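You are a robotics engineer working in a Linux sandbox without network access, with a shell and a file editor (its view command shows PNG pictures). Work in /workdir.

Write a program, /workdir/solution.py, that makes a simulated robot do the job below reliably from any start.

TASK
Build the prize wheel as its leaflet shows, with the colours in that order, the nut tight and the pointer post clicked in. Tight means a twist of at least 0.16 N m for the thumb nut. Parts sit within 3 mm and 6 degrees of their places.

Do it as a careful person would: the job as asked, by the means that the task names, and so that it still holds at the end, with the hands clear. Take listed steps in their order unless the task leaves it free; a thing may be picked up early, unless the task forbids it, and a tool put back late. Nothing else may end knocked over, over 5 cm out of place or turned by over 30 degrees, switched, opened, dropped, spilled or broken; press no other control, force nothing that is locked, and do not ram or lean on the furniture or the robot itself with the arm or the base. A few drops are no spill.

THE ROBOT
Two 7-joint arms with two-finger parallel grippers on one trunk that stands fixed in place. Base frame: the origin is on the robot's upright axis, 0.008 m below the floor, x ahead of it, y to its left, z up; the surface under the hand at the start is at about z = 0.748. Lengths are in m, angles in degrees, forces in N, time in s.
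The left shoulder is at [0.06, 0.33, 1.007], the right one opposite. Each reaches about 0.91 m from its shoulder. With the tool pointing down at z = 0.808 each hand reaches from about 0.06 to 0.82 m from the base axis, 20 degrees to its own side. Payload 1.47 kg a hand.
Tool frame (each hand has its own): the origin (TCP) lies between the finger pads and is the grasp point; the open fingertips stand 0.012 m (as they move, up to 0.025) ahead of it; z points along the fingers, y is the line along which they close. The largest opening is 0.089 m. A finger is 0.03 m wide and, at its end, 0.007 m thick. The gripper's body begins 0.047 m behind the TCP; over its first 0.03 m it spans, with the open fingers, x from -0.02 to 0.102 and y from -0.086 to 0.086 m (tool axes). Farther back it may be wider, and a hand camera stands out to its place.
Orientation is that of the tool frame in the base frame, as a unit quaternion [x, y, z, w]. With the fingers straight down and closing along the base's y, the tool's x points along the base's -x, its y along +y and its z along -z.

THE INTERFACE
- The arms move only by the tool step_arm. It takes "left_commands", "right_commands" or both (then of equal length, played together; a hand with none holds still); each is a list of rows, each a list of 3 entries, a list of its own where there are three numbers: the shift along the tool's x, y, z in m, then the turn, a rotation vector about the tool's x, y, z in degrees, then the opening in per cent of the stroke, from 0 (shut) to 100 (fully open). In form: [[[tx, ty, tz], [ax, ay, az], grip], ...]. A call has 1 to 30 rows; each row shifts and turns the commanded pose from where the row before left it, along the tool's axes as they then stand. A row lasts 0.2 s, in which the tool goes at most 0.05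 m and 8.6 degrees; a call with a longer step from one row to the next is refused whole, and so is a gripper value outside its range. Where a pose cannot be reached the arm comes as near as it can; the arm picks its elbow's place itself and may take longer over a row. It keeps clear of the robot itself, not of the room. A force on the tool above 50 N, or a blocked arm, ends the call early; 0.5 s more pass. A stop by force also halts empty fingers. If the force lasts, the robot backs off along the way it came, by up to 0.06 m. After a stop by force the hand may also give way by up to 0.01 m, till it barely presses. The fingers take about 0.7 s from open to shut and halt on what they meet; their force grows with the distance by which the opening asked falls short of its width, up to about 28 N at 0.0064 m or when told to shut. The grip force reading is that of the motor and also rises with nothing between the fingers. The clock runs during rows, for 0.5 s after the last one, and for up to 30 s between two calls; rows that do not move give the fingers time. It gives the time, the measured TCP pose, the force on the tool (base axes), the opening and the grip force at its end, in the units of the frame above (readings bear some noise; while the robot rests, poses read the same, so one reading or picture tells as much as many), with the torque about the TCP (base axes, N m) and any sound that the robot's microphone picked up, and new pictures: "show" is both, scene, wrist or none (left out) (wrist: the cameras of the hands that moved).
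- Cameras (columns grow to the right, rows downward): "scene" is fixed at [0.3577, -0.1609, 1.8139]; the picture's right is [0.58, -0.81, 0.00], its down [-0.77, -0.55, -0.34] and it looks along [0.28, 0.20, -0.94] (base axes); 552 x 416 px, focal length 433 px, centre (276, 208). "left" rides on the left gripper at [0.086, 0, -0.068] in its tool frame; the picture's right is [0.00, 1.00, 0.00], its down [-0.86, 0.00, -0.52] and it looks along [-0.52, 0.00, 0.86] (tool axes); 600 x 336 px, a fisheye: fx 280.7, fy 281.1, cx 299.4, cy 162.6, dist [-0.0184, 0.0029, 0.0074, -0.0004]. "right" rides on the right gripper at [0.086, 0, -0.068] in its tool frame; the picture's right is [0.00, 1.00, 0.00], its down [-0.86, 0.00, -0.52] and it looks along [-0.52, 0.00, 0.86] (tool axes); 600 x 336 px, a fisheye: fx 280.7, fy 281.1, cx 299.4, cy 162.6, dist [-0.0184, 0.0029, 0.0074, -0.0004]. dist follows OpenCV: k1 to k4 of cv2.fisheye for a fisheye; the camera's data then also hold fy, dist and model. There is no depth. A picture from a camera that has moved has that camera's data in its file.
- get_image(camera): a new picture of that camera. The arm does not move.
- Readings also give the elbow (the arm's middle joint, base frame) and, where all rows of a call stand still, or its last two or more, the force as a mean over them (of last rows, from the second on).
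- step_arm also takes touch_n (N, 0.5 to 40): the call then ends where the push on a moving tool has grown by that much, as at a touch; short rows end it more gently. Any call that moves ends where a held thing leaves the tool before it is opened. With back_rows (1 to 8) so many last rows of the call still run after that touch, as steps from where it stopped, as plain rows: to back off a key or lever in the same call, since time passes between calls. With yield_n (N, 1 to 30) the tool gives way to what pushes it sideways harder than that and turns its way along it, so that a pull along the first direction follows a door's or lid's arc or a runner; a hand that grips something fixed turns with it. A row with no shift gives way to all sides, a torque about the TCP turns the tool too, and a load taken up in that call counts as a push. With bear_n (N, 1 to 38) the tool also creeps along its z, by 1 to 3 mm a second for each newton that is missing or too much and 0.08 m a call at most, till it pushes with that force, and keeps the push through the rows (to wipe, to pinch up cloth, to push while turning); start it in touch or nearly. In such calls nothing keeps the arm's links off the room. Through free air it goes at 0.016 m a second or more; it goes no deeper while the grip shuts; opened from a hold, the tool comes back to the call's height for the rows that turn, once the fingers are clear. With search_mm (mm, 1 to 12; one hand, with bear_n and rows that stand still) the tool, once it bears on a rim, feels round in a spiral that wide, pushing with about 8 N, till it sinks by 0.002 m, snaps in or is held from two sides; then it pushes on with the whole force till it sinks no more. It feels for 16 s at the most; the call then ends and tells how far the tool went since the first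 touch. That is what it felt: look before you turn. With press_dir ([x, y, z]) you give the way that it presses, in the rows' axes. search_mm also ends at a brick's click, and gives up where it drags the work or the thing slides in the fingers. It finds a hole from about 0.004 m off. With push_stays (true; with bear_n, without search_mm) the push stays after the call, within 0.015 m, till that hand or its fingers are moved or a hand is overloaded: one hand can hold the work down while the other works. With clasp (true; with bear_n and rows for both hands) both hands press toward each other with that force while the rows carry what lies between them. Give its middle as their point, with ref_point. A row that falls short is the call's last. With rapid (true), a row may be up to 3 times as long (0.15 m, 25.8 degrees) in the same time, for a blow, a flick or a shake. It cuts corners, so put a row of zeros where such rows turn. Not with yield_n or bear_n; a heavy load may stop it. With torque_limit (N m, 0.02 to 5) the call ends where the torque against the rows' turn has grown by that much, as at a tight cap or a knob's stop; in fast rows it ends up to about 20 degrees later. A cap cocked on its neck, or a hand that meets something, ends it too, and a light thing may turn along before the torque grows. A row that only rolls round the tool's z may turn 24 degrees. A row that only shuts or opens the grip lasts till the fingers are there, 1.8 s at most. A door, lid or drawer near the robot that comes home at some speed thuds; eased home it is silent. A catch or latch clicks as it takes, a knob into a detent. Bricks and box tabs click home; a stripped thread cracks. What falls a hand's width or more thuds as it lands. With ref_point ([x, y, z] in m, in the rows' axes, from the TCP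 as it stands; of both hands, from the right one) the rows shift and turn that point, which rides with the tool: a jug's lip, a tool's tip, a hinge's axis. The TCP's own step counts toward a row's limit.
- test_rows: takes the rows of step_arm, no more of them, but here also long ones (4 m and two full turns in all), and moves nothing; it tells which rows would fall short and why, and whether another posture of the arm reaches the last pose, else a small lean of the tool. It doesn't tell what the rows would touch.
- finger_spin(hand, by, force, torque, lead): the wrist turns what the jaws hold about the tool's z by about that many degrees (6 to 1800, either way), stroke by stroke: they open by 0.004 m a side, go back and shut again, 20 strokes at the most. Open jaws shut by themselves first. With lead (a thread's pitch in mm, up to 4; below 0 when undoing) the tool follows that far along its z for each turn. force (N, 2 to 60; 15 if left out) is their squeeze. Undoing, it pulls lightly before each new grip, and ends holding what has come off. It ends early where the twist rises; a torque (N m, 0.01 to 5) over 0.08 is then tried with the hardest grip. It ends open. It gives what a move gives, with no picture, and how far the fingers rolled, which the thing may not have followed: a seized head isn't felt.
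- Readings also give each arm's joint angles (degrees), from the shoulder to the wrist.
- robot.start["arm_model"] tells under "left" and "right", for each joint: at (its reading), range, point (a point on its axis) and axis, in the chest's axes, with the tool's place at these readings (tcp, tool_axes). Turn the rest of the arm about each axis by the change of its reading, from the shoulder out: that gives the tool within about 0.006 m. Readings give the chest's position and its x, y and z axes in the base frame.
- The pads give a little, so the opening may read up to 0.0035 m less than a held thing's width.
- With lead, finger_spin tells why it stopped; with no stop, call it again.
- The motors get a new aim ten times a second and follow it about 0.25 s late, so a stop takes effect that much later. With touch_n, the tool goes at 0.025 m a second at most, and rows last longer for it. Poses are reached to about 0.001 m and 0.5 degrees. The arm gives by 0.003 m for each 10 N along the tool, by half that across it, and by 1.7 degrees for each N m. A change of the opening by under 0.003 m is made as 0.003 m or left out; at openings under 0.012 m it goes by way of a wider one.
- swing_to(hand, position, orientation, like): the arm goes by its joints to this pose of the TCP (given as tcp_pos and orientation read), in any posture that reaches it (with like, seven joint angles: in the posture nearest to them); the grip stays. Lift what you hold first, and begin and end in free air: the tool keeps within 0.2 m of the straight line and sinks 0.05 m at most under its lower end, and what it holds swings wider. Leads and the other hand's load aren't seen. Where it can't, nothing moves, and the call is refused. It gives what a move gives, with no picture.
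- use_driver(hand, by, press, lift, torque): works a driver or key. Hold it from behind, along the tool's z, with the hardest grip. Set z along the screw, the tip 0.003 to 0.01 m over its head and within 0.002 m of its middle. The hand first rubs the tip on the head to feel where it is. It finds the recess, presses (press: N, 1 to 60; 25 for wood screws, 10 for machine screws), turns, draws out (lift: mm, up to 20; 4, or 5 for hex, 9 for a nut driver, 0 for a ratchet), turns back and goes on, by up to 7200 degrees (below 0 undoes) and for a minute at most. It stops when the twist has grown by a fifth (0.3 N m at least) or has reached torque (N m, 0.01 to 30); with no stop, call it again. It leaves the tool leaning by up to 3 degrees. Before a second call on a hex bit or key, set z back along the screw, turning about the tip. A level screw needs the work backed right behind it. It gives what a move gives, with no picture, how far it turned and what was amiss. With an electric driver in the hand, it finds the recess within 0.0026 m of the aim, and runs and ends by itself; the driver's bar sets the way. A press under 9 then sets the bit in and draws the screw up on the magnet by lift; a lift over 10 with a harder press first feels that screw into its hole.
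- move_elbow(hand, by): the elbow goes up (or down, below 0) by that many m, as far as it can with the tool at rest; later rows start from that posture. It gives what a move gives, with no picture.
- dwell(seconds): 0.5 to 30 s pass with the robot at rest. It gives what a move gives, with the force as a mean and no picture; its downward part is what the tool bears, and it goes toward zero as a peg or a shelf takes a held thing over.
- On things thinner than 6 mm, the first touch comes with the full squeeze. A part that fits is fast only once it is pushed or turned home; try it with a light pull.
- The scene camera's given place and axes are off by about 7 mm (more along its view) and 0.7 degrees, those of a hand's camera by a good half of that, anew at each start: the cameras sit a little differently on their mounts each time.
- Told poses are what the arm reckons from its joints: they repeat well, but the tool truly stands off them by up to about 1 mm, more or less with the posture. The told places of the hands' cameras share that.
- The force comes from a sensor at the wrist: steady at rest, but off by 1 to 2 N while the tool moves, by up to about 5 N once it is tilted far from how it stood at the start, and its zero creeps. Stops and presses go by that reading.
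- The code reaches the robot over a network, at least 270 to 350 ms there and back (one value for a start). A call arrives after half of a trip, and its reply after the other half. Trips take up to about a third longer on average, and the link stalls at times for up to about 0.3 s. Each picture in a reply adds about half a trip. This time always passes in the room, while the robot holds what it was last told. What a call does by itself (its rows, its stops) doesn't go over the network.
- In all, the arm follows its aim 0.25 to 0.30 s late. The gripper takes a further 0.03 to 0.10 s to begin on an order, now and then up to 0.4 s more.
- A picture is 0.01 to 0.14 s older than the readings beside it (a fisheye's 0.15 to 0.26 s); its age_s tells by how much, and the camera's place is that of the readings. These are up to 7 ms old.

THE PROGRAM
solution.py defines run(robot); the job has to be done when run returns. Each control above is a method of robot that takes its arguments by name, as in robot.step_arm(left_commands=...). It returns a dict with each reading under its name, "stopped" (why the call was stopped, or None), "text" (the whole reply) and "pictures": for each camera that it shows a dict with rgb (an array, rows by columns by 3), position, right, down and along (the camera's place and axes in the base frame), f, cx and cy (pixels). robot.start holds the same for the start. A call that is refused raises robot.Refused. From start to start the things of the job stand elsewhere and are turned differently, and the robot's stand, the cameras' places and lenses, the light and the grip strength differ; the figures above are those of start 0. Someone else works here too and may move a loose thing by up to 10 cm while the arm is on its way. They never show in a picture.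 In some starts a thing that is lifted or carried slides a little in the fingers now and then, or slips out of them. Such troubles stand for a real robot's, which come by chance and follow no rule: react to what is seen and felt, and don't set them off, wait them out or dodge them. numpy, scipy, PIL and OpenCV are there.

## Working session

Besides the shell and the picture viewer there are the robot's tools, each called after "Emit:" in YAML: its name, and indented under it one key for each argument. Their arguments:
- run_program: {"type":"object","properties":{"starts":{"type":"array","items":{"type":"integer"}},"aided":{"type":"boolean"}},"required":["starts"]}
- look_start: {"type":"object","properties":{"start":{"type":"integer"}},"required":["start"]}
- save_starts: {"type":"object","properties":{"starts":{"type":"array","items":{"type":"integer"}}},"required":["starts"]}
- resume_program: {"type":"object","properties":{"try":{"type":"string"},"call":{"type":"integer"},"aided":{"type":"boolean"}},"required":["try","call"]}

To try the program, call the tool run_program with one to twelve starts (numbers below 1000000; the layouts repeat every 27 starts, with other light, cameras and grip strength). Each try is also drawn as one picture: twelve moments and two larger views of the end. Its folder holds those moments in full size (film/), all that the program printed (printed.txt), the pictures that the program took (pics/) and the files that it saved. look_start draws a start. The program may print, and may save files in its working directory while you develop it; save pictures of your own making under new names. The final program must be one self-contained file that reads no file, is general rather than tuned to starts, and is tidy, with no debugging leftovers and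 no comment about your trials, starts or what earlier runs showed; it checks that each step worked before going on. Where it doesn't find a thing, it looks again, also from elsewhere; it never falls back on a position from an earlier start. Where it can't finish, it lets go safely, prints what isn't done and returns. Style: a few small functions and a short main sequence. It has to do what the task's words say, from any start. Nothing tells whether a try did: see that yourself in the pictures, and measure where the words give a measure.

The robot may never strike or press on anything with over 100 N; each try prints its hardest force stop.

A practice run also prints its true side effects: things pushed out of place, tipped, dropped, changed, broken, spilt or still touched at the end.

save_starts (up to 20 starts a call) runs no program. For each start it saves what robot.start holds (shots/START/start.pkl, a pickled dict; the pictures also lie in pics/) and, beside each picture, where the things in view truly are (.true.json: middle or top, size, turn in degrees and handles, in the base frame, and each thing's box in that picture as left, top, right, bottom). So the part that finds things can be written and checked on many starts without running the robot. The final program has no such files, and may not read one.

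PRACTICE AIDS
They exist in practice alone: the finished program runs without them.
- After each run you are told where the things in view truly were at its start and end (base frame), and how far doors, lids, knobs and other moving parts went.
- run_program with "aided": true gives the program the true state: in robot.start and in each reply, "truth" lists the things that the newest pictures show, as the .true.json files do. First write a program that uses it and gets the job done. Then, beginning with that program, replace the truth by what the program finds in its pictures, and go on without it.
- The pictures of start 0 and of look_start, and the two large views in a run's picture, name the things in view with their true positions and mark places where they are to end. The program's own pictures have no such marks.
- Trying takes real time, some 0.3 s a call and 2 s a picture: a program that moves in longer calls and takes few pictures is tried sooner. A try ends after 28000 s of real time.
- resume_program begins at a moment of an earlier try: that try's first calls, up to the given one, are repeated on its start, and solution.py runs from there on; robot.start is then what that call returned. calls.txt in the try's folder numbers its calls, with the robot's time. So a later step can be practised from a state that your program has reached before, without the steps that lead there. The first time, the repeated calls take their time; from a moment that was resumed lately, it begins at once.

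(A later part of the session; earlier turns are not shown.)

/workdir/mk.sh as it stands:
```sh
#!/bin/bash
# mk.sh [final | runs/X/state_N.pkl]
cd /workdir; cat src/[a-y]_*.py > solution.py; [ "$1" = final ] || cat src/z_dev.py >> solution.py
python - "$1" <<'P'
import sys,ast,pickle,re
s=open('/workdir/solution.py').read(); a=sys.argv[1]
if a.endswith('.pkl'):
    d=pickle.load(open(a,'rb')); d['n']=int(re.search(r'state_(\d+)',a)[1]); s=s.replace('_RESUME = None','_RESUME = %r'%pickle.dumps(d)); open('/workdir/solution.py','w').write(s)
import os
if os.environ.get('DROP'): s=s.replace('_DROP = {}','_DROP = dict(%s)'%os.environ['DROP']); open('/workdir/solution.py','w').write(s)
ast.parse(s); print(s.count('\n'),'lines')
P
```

Emit:
run_program:
  starts: [219883,349372,624932,638298,108916,162247,674510,818034,619552,907726,369333,324113]

```text
start 219883: the program ran to its end; ended at 1032 s after 412 calls; force stops 0; side effects: none; picture: runs/057_start219883/film.png
truly, at the start (base frame, m): spindle foot middle [0.681, -0.033, 0.776], turned -84.0 degrees; thrust bearing middle [0.711, -0.159, 0.746], turned 17.0 degrees; ribbed disc middle [0.548, -0.276, 0.755], turned 98.0 degrees; red prize wedge middle [0.675, 0.218, 0.754], turned 22.0 degrees; yellow prize wedge middle [0.516, 0.264, 0.754], turned -88.0 degrees; blue prize wedge middle [0.551, 0.131, 0.754], turned 114.0 degrees; green prize wedge middle [0.624, 0.363, 0.754], turned 76.0 degrees; red prize wedge middle [0.661, 0.11, 0.754], turned -81.0 degrees; yellow prize wedge middle [0.396, 0.345, 0.754], turned 115.0 degrees; blue prize wedge middle [0.751, 0.363, 0.754], turned -168.0 degrees; green prize wedge middle [0.456, -0.056, 0.754], turned 11.0 degrees;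 hub cover middle [0.77, 0.12, 0.75], turned 113.0 degrees; red pointer middle [0.923, -0.344, 0.749], turned 175.0 degrees; thumb nut middle [0.755, 0.285, 0.749], turned 102.0 degrees; pointer post middle [0.796, -0.132, 0.78], turned -84.0 degrees; red plug middle [0.429, 0.535, 0.748], turned -174.0 degrees
truly, at the end (base frame, m): spindle foot middle [0.681, -0.033, 0.776], turned -84.0 degrees; ribbed disc middle [0.651, -0.036, 0.781], turned 96.0 degrees; red prize wedge middle [0.59, -0.043, 0.785], turned 96.0 degrees; yellow prize wedge middle [0.689, 0.011, 0.785], turned -39.0 degrees; blue prize wedge middle [0.644, 0.024, 0.785], turned 6.0 degrees; green prize wedge middle [0.698, -0.075, 0.785], turned -128.0 degrees; red prize wedge middle [0.711, -0.029, 0.785], turned -84.0 degrees; yellow prize wedge middle [0.612, -0.084, 0.785], turned 141.0 degrees; blue prize wedge middle [0.658, -0.097, 0.785], turned -174.0 degrees; green prize wedge middle [0.603, 0.001, 0.785], turned 51.0 degrees; hub cover middle [0.651, -0.036, 0.789], turned 119.0 degrees; red pointer middle [0.757, -0.026, 0.813], turned -83.0 degrees; thumb nut middle [0.65, -0.036, 0.807], turned -115.0 degrees; pointer post middle [0.777, -0.024, 0.784], turned -84.0 degrees; blue plug middle [0.342, 0.522, 0.747], turned -174.0 degrees; red plug middle [0.429, 0.535, 0.748], turned -174.0 degrees
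# 229 Mishap: the fingers missed the blue wedge
calls 412 cpu 94

start 349372: the program ran to its end; ended at 1016 s after 402 calls; force stops 0; side effects: none; picture: runs/057_start349372/film.png
truly, at the start (base frame, m): spindle foot middle [0.65, -0.128, 0.783], turned -90.0 degrees; thrust bearing middle [0.414, -0.063, 0.753], turned -42.0 degrees; ribbed disc middle [0.477, -0.36, 0.762], turned -74.0 degrees; red prize wedge middle [0.687, 0.095, 0.761], turned 86.0 degrees; yellow prize wedge middle [0.558, 0.188, 0.761], turned -86.0 degrees; blue prize wedge middle [0.441, 0.025, 0.761], turned 176.0 degrees; green prize wedge middle [0.803, 0.296, 0.761], turned -89.0 degrees; red prize wedge middle [0.564, 0.01, 0.761], turned -90.0 degrees; yellow prize wedge middle [0.548, 0.294, 0.761], turned 176.0 degrees; blue prize wedge middle [0.69, 0.203, 0.761], turned -111.0 degrees; green prize wedge middle [0.55, 0.102, 0.761], turned 90.0 degrees; hub cover middle [0.703, 0.004, 0.757], turned -169.0 degrees; red pointer middle [0.74, -0.396, 0.756], turned 19.0 degrees; thumb nut middle [0.833, 0.103, 0.756], turned -68.0 degrees; pointer post middle [0.755, -0.238, 0.787], turned -90.0 degrees
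truly, at the end (base frame, m): spindle foot middle [0.65, -0.128, 0.783], turned -90.0 degrees; ribbed disc middle [0.62, -0.128, 0.788], turned -45.0 degrees; red prize wedge middle [0.559, -0.128, 0.792], turned 90.0 degrees; yellow prize wedge middle [0.663, -0.085, 0.792], turned -45.0 degrees; blue prize wedge middle [0.619, -0.067, 0.792], turned 0.0 degrees; green prize wedge middle [0.664, -0.171, 0.792], turned -135.0 degrees; red prize wedge middle [0.681, -0.128, 0.792], turned -89.0 degrees; yellow prize wedge middle [0.577, -0.171, 0.792], turned 135.0 degrees; blue prize wedge middle [0.62, -0.189, 0.792], turned -180.0 degrees; green prize wedge middle [0.577, -0.086, 0.792], turned 45.0 degrees; hub cover middle [0.62, -0.128, 0.796], turned -167.0 degrees; red pointer middle [0.726, -0.128, 0.821], turned -89.0 degrees; thumb nut middle [0.62, -0.128, 0.814], turned 63.0 degrees; pointer post middle [0.747, -0.128, 0.791], turned -90.0 degrees; blue plug middle [0.368, 0.458, 0.754], turned -180.0 degrees; yellow plug middle [0.412, 0.526, 0.755], turned -180.0 degrees
calls 402 cpu 85

start 624932: the program ran to its end; ended at 1035 s after 423 calls; force stops 0; side effects: none; picture: runs/057_start624932/film.png
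truly, at the start (base frame, m): spindle foot middle [0.63, -0.076, 0.773], turned -91.0 degrees; thrust bearing middle [0.732, 0.033, 0.743], turned 74.0 degrees; ribbed disc middle [0.519, -0.304, 0.752], turned -175.0 degrees; red prize wedge middle [0.649, 0.154, 0.751], turned 89.0 degrees; yellow prize wedge middle [0.381, 0.261, 0.751], turned -9.0 degrees; blue prize wedge middle [0.348, 0.118, 0.751], turned -66.0 degrees; green prize wedge middle [0.689, 0.333, 0.751], turned 3.0 degrees; red prize wedge middle [0.632, 0.065, 0.751], turned -90.0 degrees; yellow prize wedge middle [0.521, 0.282, 0.751], turned 87.0 degrees; blue prize wedge middle [0.651, 0.234, 0.751], turned -91.0 degrees; green prize wedge middle [0.504, 0.163, 0.751], turned 97.0 degrees; hub cover middle [0.733, 0.138, 0.747], turned 174.0 degrees; red pointer middle [0.698, -0.302, 0.746], turned 25.0 degrees; thumb nut middle [0.795, 0.309, 0.746], turned 79.0 degrees; pointer post middle [0.732, -0.188, 0.777], turned -91.0 degrees; red plug middle [0.448, 0.519, 0.745], turned 179.0 degrees
truly, at the end (base frame, m): spindle foot middle [0.63, -0.076, 0.773], turned -92.0 degrees; ribbed disc middle [0.599, -0.076, 0.778], turned 178.0 degrees; red prize wedge middle [0.539, -0.073, 0.782], turned 88.0 degrees; yellow prize wedge middle [0.555, -0.117, 0.782], turned 133.0 degrees; blue prize wedge middle [0.602, -0.014, 0.782], turned -2.0 degrees; green prize wedge middle [0.642, -0.12, 0.782], turned -137.0 degrees; red prize wedge middle [0.66, -0.078, 0.782], turned -91.0 degrees; yellow prize wedge middle [0.645, -0.034, 0.782], turned -47.0 degrees; blue prize wedge middle [0.597, -0.137, 0.782], turned 178.0 degrees; green prize wedge middle [0.558, -0.032, 0.782],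 turned 43.0 degrees; hub cover middle [0.599, -0.075, 0.786], turned 172.0 degrees; red pointer middle [0.706, -0.079, 0.811], turned -92.0 degrees; thumb nut middle [0.599, -0.075, 0.804], turned -138.0 degrees; pointer post middle [0.726, -0.08, 0.781], turned -92.0 degrees; blue plug middle [0.36, 0.516, 0.744], turned 179.0 degrees; red plug middle [0.448, 0.519, 0.745], turned 179.0 degrees
# 386 Mishap: the fingers missed the pointer
calls 423 cpu 105

start 638298: the program ran to its end; ended at 1006 s after 399 calls; force stops 0; side effects: none; picture: runs/057_start638298/film.png
truly, at the start (base frame, m): spindle foot middle [0.671, -0.016, 0.771], turned -84.0 degrees; thrust bearing middle [0.744, 0.282, 0.741], turned 9.0 degrees; ribbed disc middle [0.601, -0.261, 0.749], turned 75.0 degrees; red prize wedge middle [0.659, 0.214, 0.748], turned 96.0 degrees; yellow prize wedge middle [0.544, 0.285, 0.748], turned -86.0 degrees; blue prize wedge middle [0.453, 0.061, 0.748], turned 75.0 degrees; green prize wedge middle [0.717, 0.411, 0.748], turned -159.0 degrees; red prize wedge middle [0.666, 0.127, 0.748], turned -80.0 degrees; yellow prize wedge middle [0.597, 0.432, 0.748], turned 64.0 degrees; blue prize wedge middle [0.65, 0.294, 0.748], turned -84.0 degrees; green prize wedge middle [0.407, 0.287, 0.748], turned -26.0 degrees; hub cover middle [0.755, 0.18, 0.745], turned 115.0 degrees; red pointer middle [0.873, -0.321, 0.744], turned -19.0 degrees; thumb nut middle [0.493, 0.158, 0.744], turned 147.0 degrees; pointer post middle [0.787, -0.113, 0.774], turned -84.0 degrees
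truly, at the end (base frame, m): spindle foot middle [0.67, -0.016, 0.771], turned -84.0 degrees; ribbed disc middle [0.64, -0.019, 0.775], turned 97.0 degrees; red prize wedge middle [0.579, -0.027, 0.779], turned 97.0 degrees; yellow prize wedge middle [0.677, 0.03, 0.779], turned -38.0 degrees; blue prize wedge middle [0.647, -0.08, 0.779], turned -173.0 degrees; green prize wedge middle [0.688, -0.057, 0.779], turned -128.0 degrees; red prize wedge middle [0.7, -0.012, 0.779], turned -83.0 degrees; yellow prize wedge middle [0.602, -0.067, 0.779], turned 143.0 degrees; blue prize wedge middle [0.633, 0.042, 0.779], turned 7.0 degrees; green prize wedge middle [0.592, 0.018, 0.779], turned 52.0 degrees; hub cover middle [0.64, -0.019, 0.784], turned 126.0 degrees; red pointer middle [0.746, -0.008, 0.808], turned -84.0 degrees; thumb nut middle [0.639, -0.019, 0.802], turned -69.0 degrees; pointer post middle [0.766, -0.006, 0.779], turned -84.0 degrees; blue plug middle [0.325, 0.535, 0.742], turned -174.0 degrees; red plug middle [0.412, 0.55, 0.742], turned -174.0 degrees
calls 399 cpu 85

start 108916: the program ran to its end; ended at 1036 s after 407 calls; force stops 0; side effects: none; picture: runs/057_start108916/film.png
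truly, at the start (base frame, m): spindle foot middle [0.63, -0.162, 0.77], turned -91.0 degrees; thrust bearing middle [0.749, 0.161, 0.74], turned -10.0 degrees; ribbed disc middle [0.488, -0.377, 0.749], turned -12.0 degrees; red prize wedge middle [0.65, 0.068, 0.748], turned 89.0 degrees; yellow prize wedge middle [0.541, 0.145, 0.748], turned -88.0 degrees; blue prize wedge middle [0.398, -0.156, 0.748], turned -23.0 degrees; green prize wedge middle [0.709, 0.294, 0.748], turned -118.0 degrees; red prize wedge middle [0.667, -0.023, 0.748], turned -102.0 degrees; yellow prize wedge middle [0.417, 0.23, 0.748], turned -131.0 degrees; blue prize wedge middle [0.657, 0.185, 0.748], turned -102.0 degrees; green prize wedge middle [0.391, 0.015, 0.748], turned 139.0 degrees; hub cover middle [0.739, 0.07, 0.744], turned 84.0 degrees; red pointer middle [0.651, -0.356, 0.743], turned 13.0 degrees; thumb nut middle [0.869, 0.132, 0.743], turned -13.0 degrees; pointer post middle [0.732, -0.274, 0.774], turned -91.0 degrees; red plug middle [0.45, 0.434, 0.742], turned 179.0 degrees
truly, at the end (base frame, m): spindle foot middle [0.63, -0.162, 0.77], turned -91.0 degrees; ribbed disc middle [0.6, -0.161, 0.775], turned -2.0 degrees; red prize wedge middle [0.54, -0.159, 0.779], turned 88.0 degrees; yellow prize wedge middle [0.644, -0.119, 0.779], turned -47.0 degrees; blue prize wedge middle [0.602, -0.1, 0.779], turned -2.0 degrees; green prize wedge middle [0.642, -0.205, 0.779], turned -137.0 degrees; red prize wedge middle [0.662, -0.163, 0.779], turned -91.0 degrees; yellow prize wedge middle [0.556, -0.203, 0.779], turned 133.0 degrees; blue prize wedge middle [0.599, -0.222, 0.779], turned 178.0 degrees; green prize wedge middle [0.559, -0.117, 0.779],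 turned 43.0 degrees; hub cover middle [0.6, -0.161, 0.783], turned 82.0 degrees; red pointer middle [0.706, -0.163, 0.807], turned -91.0 degrees; thumb nut middle [0.6, -0.161, 0.801], turned 125.0 degrees; pointer post middle [0.727, -0.164, 0.778], turned -91.0 degrees; yellow plug middle [0.407, 0.498, 0.742], turned 179.0 degrees; blue plug middle [0.362, 0.431, 0.741], turned 179.0 degrees
calls 407 cpu 85

start 162247: the program ran to its end; ended at 955 s after 381 calls; force stops 0; side effects: none; picture: runs/057_start162247/film.png
truly, at the start (base frame, m): spindle foot middle [0.674, -0.187, 0.783], turned -95.0 degrees; thrust bearing middle [0.759, -0.055, 0.753], turned 99.0 degrees; ribbed disc middle [0.482, -0.409, 0.761], turned -96.0 degrees; red prize wedge middle [0.696, 0.033, 0.76], turned 93.0 degrees; yellow prize wedge middle [0.505, 0.079, 0.76], turned -94.0 degrees; blue prize wedge middle [0.588, -0.03, 0.76], turned -95.0 degrees; green prize wedge middle [0.718, 0.228, 0.76], turned 148.0 degrees; red prize wedge middle [0.467, -0.177, 0.76], turned -101.0 degrees; yellow prize wedge middle [0.515, 0.237, 0.76], turned 71.0 degrees; blue prize wedge middle [0.715, 0.12, 0.76], turned -95.0 degrees; green prize wedge middle [0.594, 0.05, 0.76], turned 85.0 degrees; hub cover middle [0.878, 0.132, 0.757], turned 17.0 degrees; red pointer middle [0.697, -0.366, 0.756], turned 5.0 degrees; thumb nut middle [0.675, -0.052, 0.756], turned -74.0 degrees; pointer post middle [0.769, -0.306, 0.786], turned -95.0 degrees; blue plug middle [0.442, 0.42, 0.754], turned 175.0 degrees
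truly, at the end (base frame, m): spindle foot middle [0.674, -0.188, 0.783], turned -95.0 degrees; ribbed disc middle [0.644, -0.185, 0.787], turned -95.0 degrees; red prize wedge middle [0.584, -0.18, 0.791], turned 85.0 degrees; yellow prize wedge middle [0.69, -0.145, 0.791], turned -50.0 degrees; blue prize wedge middle [0.649, -0.126, 0.791], turned -5.0 degrees; green prize wedge middle [0.683, -0.232, 0.791], turned -140.0 degrees; red prize wedge middle [0.705, -0.19, 0.791], turned -95.0 degrees; yellow prize wedge middle [0.598, -0.224, 0.791], turned 130.0 degrees; blue prize wedge middle [0.638, -0.247, 0.791], turned 176.0 degrees; green prize wedge middle [0.605, -0.139, 0.791], turned 40.0 degrees; hub cover middle [0.644, -0.185, 0.796], turned -20.0 degrees; red pointer middle [0.75, -0.195, 0.82], turned -96.0 degrees; thumb nut middle [0.644, -0.185, 0.814], turned 9.0 degrees; pointer post middle [0.77, -0.197, 0.79], turned -95.0 degrees; blue plug middle [0.442, 0.42, 0.754], turned 175.0 degrees; yellow plug middle [0.492, 0.484, 0.755], turned 175.0 degrees
calls 381 cpu 83

start 674510: the program ran to its end; ended at 1082 s after 440 calls; force stops 0; side effects: none; picture: runs/057_start674510/film.png
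truly, at the start (base frame, m): spindle foot middle [0.537, -0.043, 0.776], turned -91.0 degrees; thrust bearing middle [0.695, 0.06, 0.746], turned 5.0 degrees; ribbed disc middle [0.531, -0.294, 0.754], turned 5.0 degrees; red prize wedge middle [0.66, 0.144, 0.753], turned 79.0 degrees; yellow prize wedge middle [0.421, 0.137, 0.753], turned -146.0 degrees; blue prize wedge middle [0.549, 0.129, 0.753], turned -87.0 degrees; green prize wedge middle [0.667, 0.356, 0.753], turned 155.0 degrees; red prize wedge middle [0.844, 0.311, 0.753], turned 131.0 degrees; yellow prize wedge middle [0.558, 0.394, 0.753], turned 177.0 degrees; blue prize wedge middle [0.716, 0.249, 0.753], turned -89.0 degrees; green prize wedge middle [0.402, 0.274, 0.753], turned 179.0 degrees; hub cover middle [0.763, 0.083, 0.75], turned 84.0 degrees; red pointer middle [0.72, -0.368, 0.749], turned -86.0 degrees; thumb nut middle [0.796, 0.219, 0.749], turned -15.0 degrees; pointer post middle [0.748, -0.171, 0.779], turned -91.0 degrees; red plug middle [0.468, 0.538, 0.747], turned 179.0 degrees
truly, at the end (base frame, m): spindle foot middle [0.466, -0.026, 0.776], turned -93.0 degrees; ribbed disc middle [0.436, -0.025, 0.78], turned -2.0 degrees; red prize wedge middle [0.497, -0.028, 0.784], turned -92.0 degrees; yellow prize wedge middle [0.48, 0.016, 0.784], turned -47.0 degrees; blue prize wedge middle [0.438, 0.036, 0.784], turned -2.0 degrees; green prize wedge middle [0.477, -0.07, 0.784], turned -137.0 degrees; red prize wedge middle [0.375, -0.023, 0.784], turned 88.0 degrees; yellow prize wedge middle [0.391, -0.067, 0.784], turned 133.0 degrees; blue prize wedge middle [0.434, -0.086, 0.784], turned 178.0 degrees; green prize wedge middle [0.395, 0.019, 0.784], turned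 43.0 degrees; hub cover middle [0.436, -0.025, 0.789], turned 81.0 degrees; red pointer middle [0.541, -0.03, 0.813], turned -92.0 degrees; thumb nut middle [0.435, -0.025, 0.807], turned 81.0 degrees; pointer post middle [0.562, -0.031, 0.783], turned -93.0 degrees; blue plug middle [0.38, 0.535, 0.747], turned 179.0 degrees; red plug middle [0.468, 0.538, 0.747], turned 179.0 degrees
# 39 Mishap: the views of the right camera do not agree
calls 440 cpu 115

start 818034: the program ran to its end; ended at 1208 s after 472 calls; force stops 0; side effects: none; picture: runs/057_start818034/film.png
truly, at the start (base frame, m): spindle foot middle [0.615, -0.085, 0.777], turned -91.0 degrees; thrust bearing middle [0.734, 0.164, 0.747], turned 124.0 degrees; ribbed disc middle [0.522, -0.313, 0.755], turned 105.0 degrees; red prize wedge middle [0.309, 0.153, 0.754], turned -101.0 degrees; yellow prize wedge middle [0.53, 0.244, 0.754], turned -103.0 degrees; blue prize wedge middle [0.482, 0.058, 0.754], turned -84.0 degrees; green prize wedge middle [0.631, 0.356, 0.754], turned 165.0 degrees; red prize wedge middle [0.602, 0.054, 0.754], turned -90.0 degrees; yellow prize wedge middle [0.485, 0.375, 0.754], turned 27.0 degrees; blue prize wedge middle [0.641, 0.189, 0.754], turned -104.0 degrees; green prize wedge middle [0.517, 0.146, 0.754], turned 89.0 degrees; hub cover middle [0.361, 0.053, 0.751], turned -17.0 degrees; red pointer middle [0.706, -0.342, 0.75], turned 167.0 degrees; thumb nut middle [0.86, 0.269, 0.75], turned 25.0 degrees; pointer post middle [0.718, -0.196, 0.78], turned -91.0 degrees; red plug middle [0.427, 0.508, 0.748], turned 179.0 degrees
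truly, at the end (base frame, m): spindle foot middle [0.538, -0.096, 0.777], turned -88.0 degrees; ribbed disc middle [0.508, -0.097, 0.781], turned 137.0 degrees; red prize wedge middle [0.447, -0.099, 0.785], turned 92.0 degrees; yellow prize wedge middle [0.55, -0.052, 0.785], turned -44.0 degrees; blue prize wedge middle [0.506, -0.036, 0.785], turned 1.0 degrees; green prize wedge middle [0.552, -0.138, 0.785], turned -133.0 degrees; red prize wedge middle [0.569, -0.095, 0.785], turned -88.0 degrees; yellow prize wedge middle [0.467, -0.141, 0.785], turned 137.0 degrees; blue prize wedge middle [0.51, -0.158, 0.785], turned -178.0 degrees; green prize wedge middle [0.464, -0.056, 0.785], turned 47.0 degrees; hub cover middle [0.508, -0.096, 0.79], turned -21.0 degrees; red pointer middle [0.614, -0.093, 0.814], turned -88.0 degrees; thumb nut middle [0.507, -0.097, 0.808], turned 85.0 degrees; pointer post middle [0.634, -0.092, 0.784], turned -88.0 degrees; blue plug middle [0.339, 0.504, 0.748], turned 179.0 degrees; red plug middle [0.427, 0.508, 0.748], turned 179.0 degrees
# 38 Mishap: the views of the right camera do not agree
# 127 Mishap: the bearing slipped out
# 284 Mishap: the yellow wedge slipped out
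calls 472 cpu 130

start 619552: the program ran to its end; ended at 1076 s after 421 calls; force stops 0; side effects: none; picture: runs/057_start619552/film.png
truly, at the start (base frame, m): spindle foot middle [0.649, -0.09, 0.777], turned -94.0 degrees; thrust bearing middle [0.767, 0.01, 0.747], turned 93.0 degrees; ribbed disc middle [0.548, -0.329, 0.756], turned -91.0 degrees; red prize wedge middle [0.717, 0.189, 0.755], turned -171.0 degrees; yellow prize wedge middle [0.397, 0.133, 0.755], turned 163.0 degrees; blue prize wedge middle [0.581, 0.123, 0.755], turned -103.0 degrees; green prize wedge middle [0.76, 0.364, 0.755], turned -140.0 degrees; red prize wedge middle [0.877, 0.257, 0.755], turned 68.0 degrees; yellow prize wedge middle [0.61, 0.269, 0.755], turned -10.0 degrees; blue prize wedge middle [0.454, -0.082, 0.755], turned 150.0 degrees; green prize wedge middle [0.449, 0.248, 0.755], turned -70.0 degrees; hub cover middle [0.76, 0.09, 0.751], turned 79.0 degrees; red pointer middle [0.743, -0.325, 0.75], turned 14.0 degrees; thumb nut middle [0.676, 0.027, 0.75], turned 65.0 degrees; pointer post middle [0.745, -0.208, 0.781], turned -94.0 degrees; lane divider middle [0.593, -0.498, 0.774], turned -94.0 degrees
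truly, at the end (base frame, m): spindle foot middle [0.648, -0.091, 0.777], turned -94.0 degrees; ribbed disc middle [0.618, -0.089, 0.782], turned -94.0 degrees; red prize wedge middle [0.679, -0.093, 0.786], turned -94.0 degrees; yellow prize wedge middle [0.664, -0.049, 0.786], turned -49.0 degrees; blue prize wedge middle [0.614, -0.149, 0.786], turned 176.0 degrees; green prize wedge middle [0.658, -0.134, 0.786], turned -139.0 degrees; red prize wedge middle [0.558, -0.084, 0.786], turned 86.0 degrees; yellow prize wedge middle [0.572, -0.129, 0.786], turned 130.0 degrees; blue prize wedge middle [0.622, -0.028, 0.786], turned -4.0 degrees; green prize wedge middle [0.578, -0.043, 0.786], turned 41.0 degrees; hub cover middle [0.619, -0.088, 0.79], turned 76.0 degrees; red pointer middle [0.724, -0.096, 0.814], turned -94.0 degrees; thumb nut middle [0.618, -0.088, 0.808], turned 117.0 degrees; pointer post middle [0.745, -0.098, 0.785], turned -94.0 degrees; blue plug middle [0.413, 0.516, 0.748], turned 176.0 degrees; yellow plug middle [0.462, 0.58, 0.749], turned 176.0 degrees
calls 421 cpu 85

start 907726: the program ran to its end; ended at 994 s after 407 calls; force stops 0; side effects: none; picture: runs/057_start907726/film.png
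truly, at the start (base frame, m): spindle foot middle [0.666, -0.015, 0.775], turned -94.0 degrees; thrust bearing middle [0.46, 0.167, 0.745], turned 83.0 degrees; ribbed disc middle [0.567, -0.243, 0.753], turned -95.0 degrees; red prize wedge middle [0.696, 0.213, 0.752], turned 86.0 degrees; yellow prize wedge middle [0.59, 0.312, 0.752], turned -93.0 degrees; blue prize wedge middle [0.575, 0.161, 0.752], turned 64.0 degrees; green prize wedge middle [0.699, 0.412, 0.752], turned 143.0 degrees; red prize wedge middle [0.834, 0.307, 0.752], turned -5.0 degrees; yellow prize wedge middle [0.389, 0.284, 0.752], turned -109.0 degrees; blue prize wedge middle [0.72, 0.295, 0.752], turned -90.0 degrees; green prize wedge middle [0.47, -0.062, 0.752], turned -106.0 degrees; hub cover middle [0.702, 0.125, 0.749], turned 105.0 degrees; red pointer middle [0.783, -0.302, 0.748], turned 158.0 degrees; thumb nut middle [0.482, 0.24, 0.748], turned -76.0 degrees; pointer post middle [0.763, -0.132, 0.778], turned -94.0 degrees
truly, at the end (base frame, m): spindle foot middle [0.666, -0.015, 0.775], turned -94.0 degrees; ribbed disc middle [0.636, -0.014, 0.779], turned -94.0 degrees; red prize wedge middle [0.696, -0.018, 0.783], turned -94.0 degrees; yellow prize wedge middle [0.681, 0.026, 0.783], turned -49.0 degrees; blue prize wedge middle [0.64, 0.047, 0.783], turned -4.0 degrees; green prize wedge middle [0.676, -0.06, 0.783], turned -139.0 degrees; red prize wedge middle [0.576, -0.01, 0.783], turned 86.0 degrees; yellow prize wedge middle [0.59, -0.054, 0.783], turned 131.0 degrees; blue prize wedge middle [0.632, -0.075, 0.783], turned 176.0 degrees; green prize wedge middle [0.596, 0.032, 0.783], turned 41.0 degrees; hub cover middle [0.636, -0.014, 0.788],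 turned 101.0 degrees; red pointer middle [0.742, -0.02, 0.812], turned -94.0 degrees; thumb nut middle [0.636, -0.013, 0.806], turned 52.0 degrees; pointer post middle [0.763, -0.022, 0.782], turned -94.0 degrees; blue plug middle [0.425, 0.589, 0.746], turned 176.0 degrees; red plug middle [0.513, 0.588, 0.746], turned 176.0 degrees
calls 407 cpu 84

start 369333: the program ran to its end; ended at 1174 s after 459 calls; force stops 0; side effects: none; picture: runs/057_start369333/film.png
truly, at the start (base frame, m): spindle foot middle [0.687, -0.12, 0.777], turned -93.0 degrees; thrust bearing middle [0.712, 0.087, 0.747], turned -163.0 degrees; ribbed disc middle [0.481, -0.36, 0.756], turned -92.0 degrees; red prize wedge middle [0.594, 0.036, 0.755], turned -103.0 degrees; yellow prize wedge middle [0.423, 0.02, 0.755], turned -106.0 degrees; blue prize wedge middle [0.496, 0.161, 0.755], turned 175.0 degrees; green prize wedge middle [0.814, 0.335, 0.755], turned 53.0 degrees; red prize wedge middle [0.925, 0.207, 0.755], turned 175.0 degrees; yellow prize wedge middle [0.613, 0.236, 0.755], turned 85.0 degrees; blue prize wedge middle [0.739, 0.209, 0.755], turned -111.0 degrees; green prize wedge middle [0.435, 0.294, 0.755], turned 73.0 degrees; hub cover middle [0.79, 0.009, 0.751], turned -18.0 degrees; red pointer middle [0.775, -0.412, 0.75], turned -22.0 degrees; thumb nut middle [0.713, 0.015, 0.75], turned 179.0 degrees; pointer post middle [0.786, -0.235, 0.781], turned -93.0 degrees; lane divider middle [0.642, -0.529, 0.774], turned -93.0 degrees
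truly, at the end (base frame, m): spindle foot middle [0.685, -0.121, 0.777], turned -93.0 degrees; ribbed disc middle [0.655, -0.12, 0.782], turned -92.0 degrees; red prize wedge middle [0.715, -0.122, 0.786], turned -92.0 degrees; yellow prize wedge middle [0.699, -0.079, 0.786], turned -47.0 degrees; blue prize wedge middle [0.657, -0.06, 0.786], turned -2.0 degrees; green prize wedge middle [0.696, -0.164, 0.786], turned -137.0 degrees; red prize wedge middle [0.593, -0.118, 0.786], turned 89.0 degrees; yellow prize wedge middle [0.61, -0.162, 0.786], turned 134.0 degrees; blue prize wedge middle [0.653, -0.182, 0.786], turned 178.0 degrees; green prize wedge middle [0.613, -0.076, 0.786], turned 44.0 degrees; hub cover middle [0.655, -0.12, 0.79], turned -19.0 degrees; red pointer middle [0.761, -0.125, 0.814], turned -93.0 degrees; thumb nut middle [0.655, -0.12, 0.808], turned -40.0 degrees; pointer post middle [0.781, -0.125, 0.785], turned -93.0 degrees; blue plug middle [0.435, 0.479, 0.748], turned 177.0 degrees; yellow plug middle [0.482, 0.545, 0.749], turned 177.0 degrees
# 156 Mishap: the fingers missed the blue wedge
# 184 Mishap: the blue wedge slipped out
calls 459 cpu 106

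start 324113: the program ran to its end; ended at 1059 s after 413 calls; force stops 0; side effects: none; picture: runs/057_start324113/film.png
truly, at the start (base frame, m): spindle foot middle [0.615, -0.015, 0.765], turned -90.0 degrees; thrust bearing middle [0.728, 0.092, 0.735], turned 80.0 degrees; ribbed disc middle [0.553, -0.233, 0.744], turned -2.0 degrees; red prize wedge middle [0.63, 0.215, 0.743], turned 90.0 degrees; yellow prize wedge middle [0.397, 0.129, 0.743], turned 163.0 degrees; blue prize wedge middle [0.516, 0.449, 0.743], turned 160.0 degrees; green prize wedge middle [0.646, 0.397, 0.743], turned 89.0 degrees; red prize wedge middle [0.649, 0.128, 0.743], turned -91.0 degrees; yellow prize wedge middle [0.533, 0.337, 0.743], turned -177.0 degrees; blue prize wedge middle [0.63, 0.295, 0.743], turned -90.0 degrees; green prize wedge middle [0.521, 0.16, 0.743], turned 64.0 degrees; hub cover middle [0.729, 0.212, 0.739], turned 84.0 degrees; red pointer middle [0.718, -0.221, 0.738], turned -7.0 degrees; thumb nut middle [0.778, 0.293, 0.738], turned 70.0 degrees; pointer post middle [0.72, -0.125, 0.769], turned -90.0 degrees; prize wheel leaflet middle [0.87, 0.005, 0.863], turned -90.0 degrees
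truly, at the end (base frame, m): spindle foot middle [0.615, -0.015, 0.765], turned -90.0 degrees; ribbed disc middle [0.585, -0.015, 0.77], turned 0.0 degrees; red prize wedge middle [0.524, -0.015, 0.774], turned 90.0 degrees; yellow prize wedge middle [0.628, 0.028, 0.774], turned -45.0 degrees; blue prize wedge middle [0.585, -0.076, 0.774], turned 180.0 degrees; green prize wedge middle [0.628, -0.058, 0.774], turned -135.0 degrees; red prize wedge middle [0.646, -0.015, 0.774], turned -90.0 degrees; yellow prize wedge middle [0.542, -0.057, 0.774], turned 135.0 degrees; blue prize wedge middle [0.585, 0.046, 0.774], turned 0.0 degrees; green prize wedge middle [0.542, 0.028, 0.774], turned 45.0 degrees; hub cover middle [0.585, -0.015, 0.778], turned 84.0 degrees; red pointer middle [0.691, -0.015, 0.802], turned -90.0 degrees; thumb nut middle [0.585, -0.015, 0.796], turned -148.0 degrees; pointer post middle [0.712, -0.015, 0.773], turned -90.0 degrees; blue plug middle [0.335, 0.572, 0.736], turned 180.0 degrees; red plug middle [0.423, 0.576, 0.737], turned 180.0 degrees
# 149 Mishap: the fingers missed the yellow wedge
calls 413 cpu 94
```

```bash
cd /workdir && ./mk.sh final; cat > chk.sh <<'E'
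#!/bin/bash
for d in runs/$1_*; do L=$d/log.txt
echo "$(basename $d) snap $(grep -c 'heard: snap' $L) tight $(grep -c 'rose to the torque' $L) search $(grep -c search_mm $L) oor $(grep -c 'out of reach' $L) blocked $(grep -c 'was blocked' $L) thud $(grep -c thud $L) peg $(grep -c '> lead_by' $L) | $(sed -n '/> assemble post/,/> click_in/p' $L | grep 'fit post' | tail -1 | cut -c13-62 | tr -s ' ') | $(sed -n '/> click_in/,/> check_seat/p' $L | grep -o "bear_n': [0-9]*\|search" | sed "s/bear_n': //" | tr '\n' ' ')"
done
E
chmod +x chk.sh; ./chk.sh 057; grep -h "rose to the torque" runs/057_start219883/log.txt | cut -c1-420
```

```text
1351 lines
057_start108916 snap 1 tight 1 search 2 oor 0 blocked 0 thud 0 peg 0 |  0.71 [-0.1 0.5 -0.1] [ 0. -0.9 0. ] at [ 726.  | 20 
057_start162247 snap 1 tight 1 search 2 oor 0 blocked 0 thud 0 peg 0 |  0.79 [-0.1 0.8 -0.4] [ 0. -0.9 0. ] at [ 767.4 | 4 search 20 
057_start219883 snap 1 tight 1 search 3 oor 0 blocked 0 thud 0 peg 0 |  0.73 [-0.5 0.3 -0.1] [ 0. -0.7 0. ] at [774.6  | 20 
057_start324113 snap 1 tight 1 search 3 oor 0 blocked 0 thud 0 peg 0 |  0.73 [ 0.6 -0.1 -0.8] [ 0. -0.8 0. ] at [710.9  | 4 search 20 
057_start349372 snap 1 tight 1 search 4 oor 0 blocked 0 thud 0 peg 0 |  0.72 [-1.2 -0.5 0.1] [ 0. -0.6 -0. ] at [ 743.5 | 20 
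057_start369333 snap 1 tight 1 search 3 oor 0 blocked 0 thud 0 peg 0 |  0.65 [ 0.2 -0.5 -0.1] [-0. -1.1 -0. ] at [ 780.1 | 4 search 20 
057_start619552 snap 1 tight 1 search 3 oor 0 blocked 0 thud 0 peg 0 |  0.67 [-0.6 0.5 -0.3] [ 0. -0.5 0. ] at [743.4  | 20 
057_start624932 snap 1 tight 1 search 3 oor 0 blocked 0 thud 0 peg 0 |  0.72 [ 2.4 -0.8 0.7] [-0. -7.6 -0. ] at [728.3  | 20 
057_start638298 snap 1 tight 1 search 3 oor 0 blocked 0 thud 0 peg 0 |  0.81 [-0.2 0. 0. ] [-0. -0.6 -0. ] at [763.8  | 4 search 20 
057_start674510 snap 1 tight 1 search 5 oor 0 blocked 0 thud 0 peg 0 |  0.77 [-1.2 0.5 -0.3] [ 0. -1.1 -0. ] at [560.6  | 20 32 
057_start818034 snap 1 tight 1 search 4 oor 0 blocked 0 thud 0 peg 0 |  0.71 [-0.4 -0.5 0.2] [ 0. -0.8 0. ] at [632.7  | 20 
057_start907726 snap 1 tight 1 search 2 oor 0 blocked 0 thud 0 peg 0 |  0.69 [ 0.6 -0.3 0.1] [-0. -0.7 -0. ] at [760.6  | 4 20 32 
   # 334 876.1 finge l  {'by': 900, 'lead': 1.25, 'torque': 0.22} [650.3 -36.8 829.5] F [0.1, 0.8, -1.1] Tz -0.01 w 44.4  ['fingers rolled: 56.0', 'strokes: 3', 'stopped: the twist at the wrist rose to the torque asked for']
```

```bash
cd /workdir && ./mk.sh
```

```text
1501 lines
```

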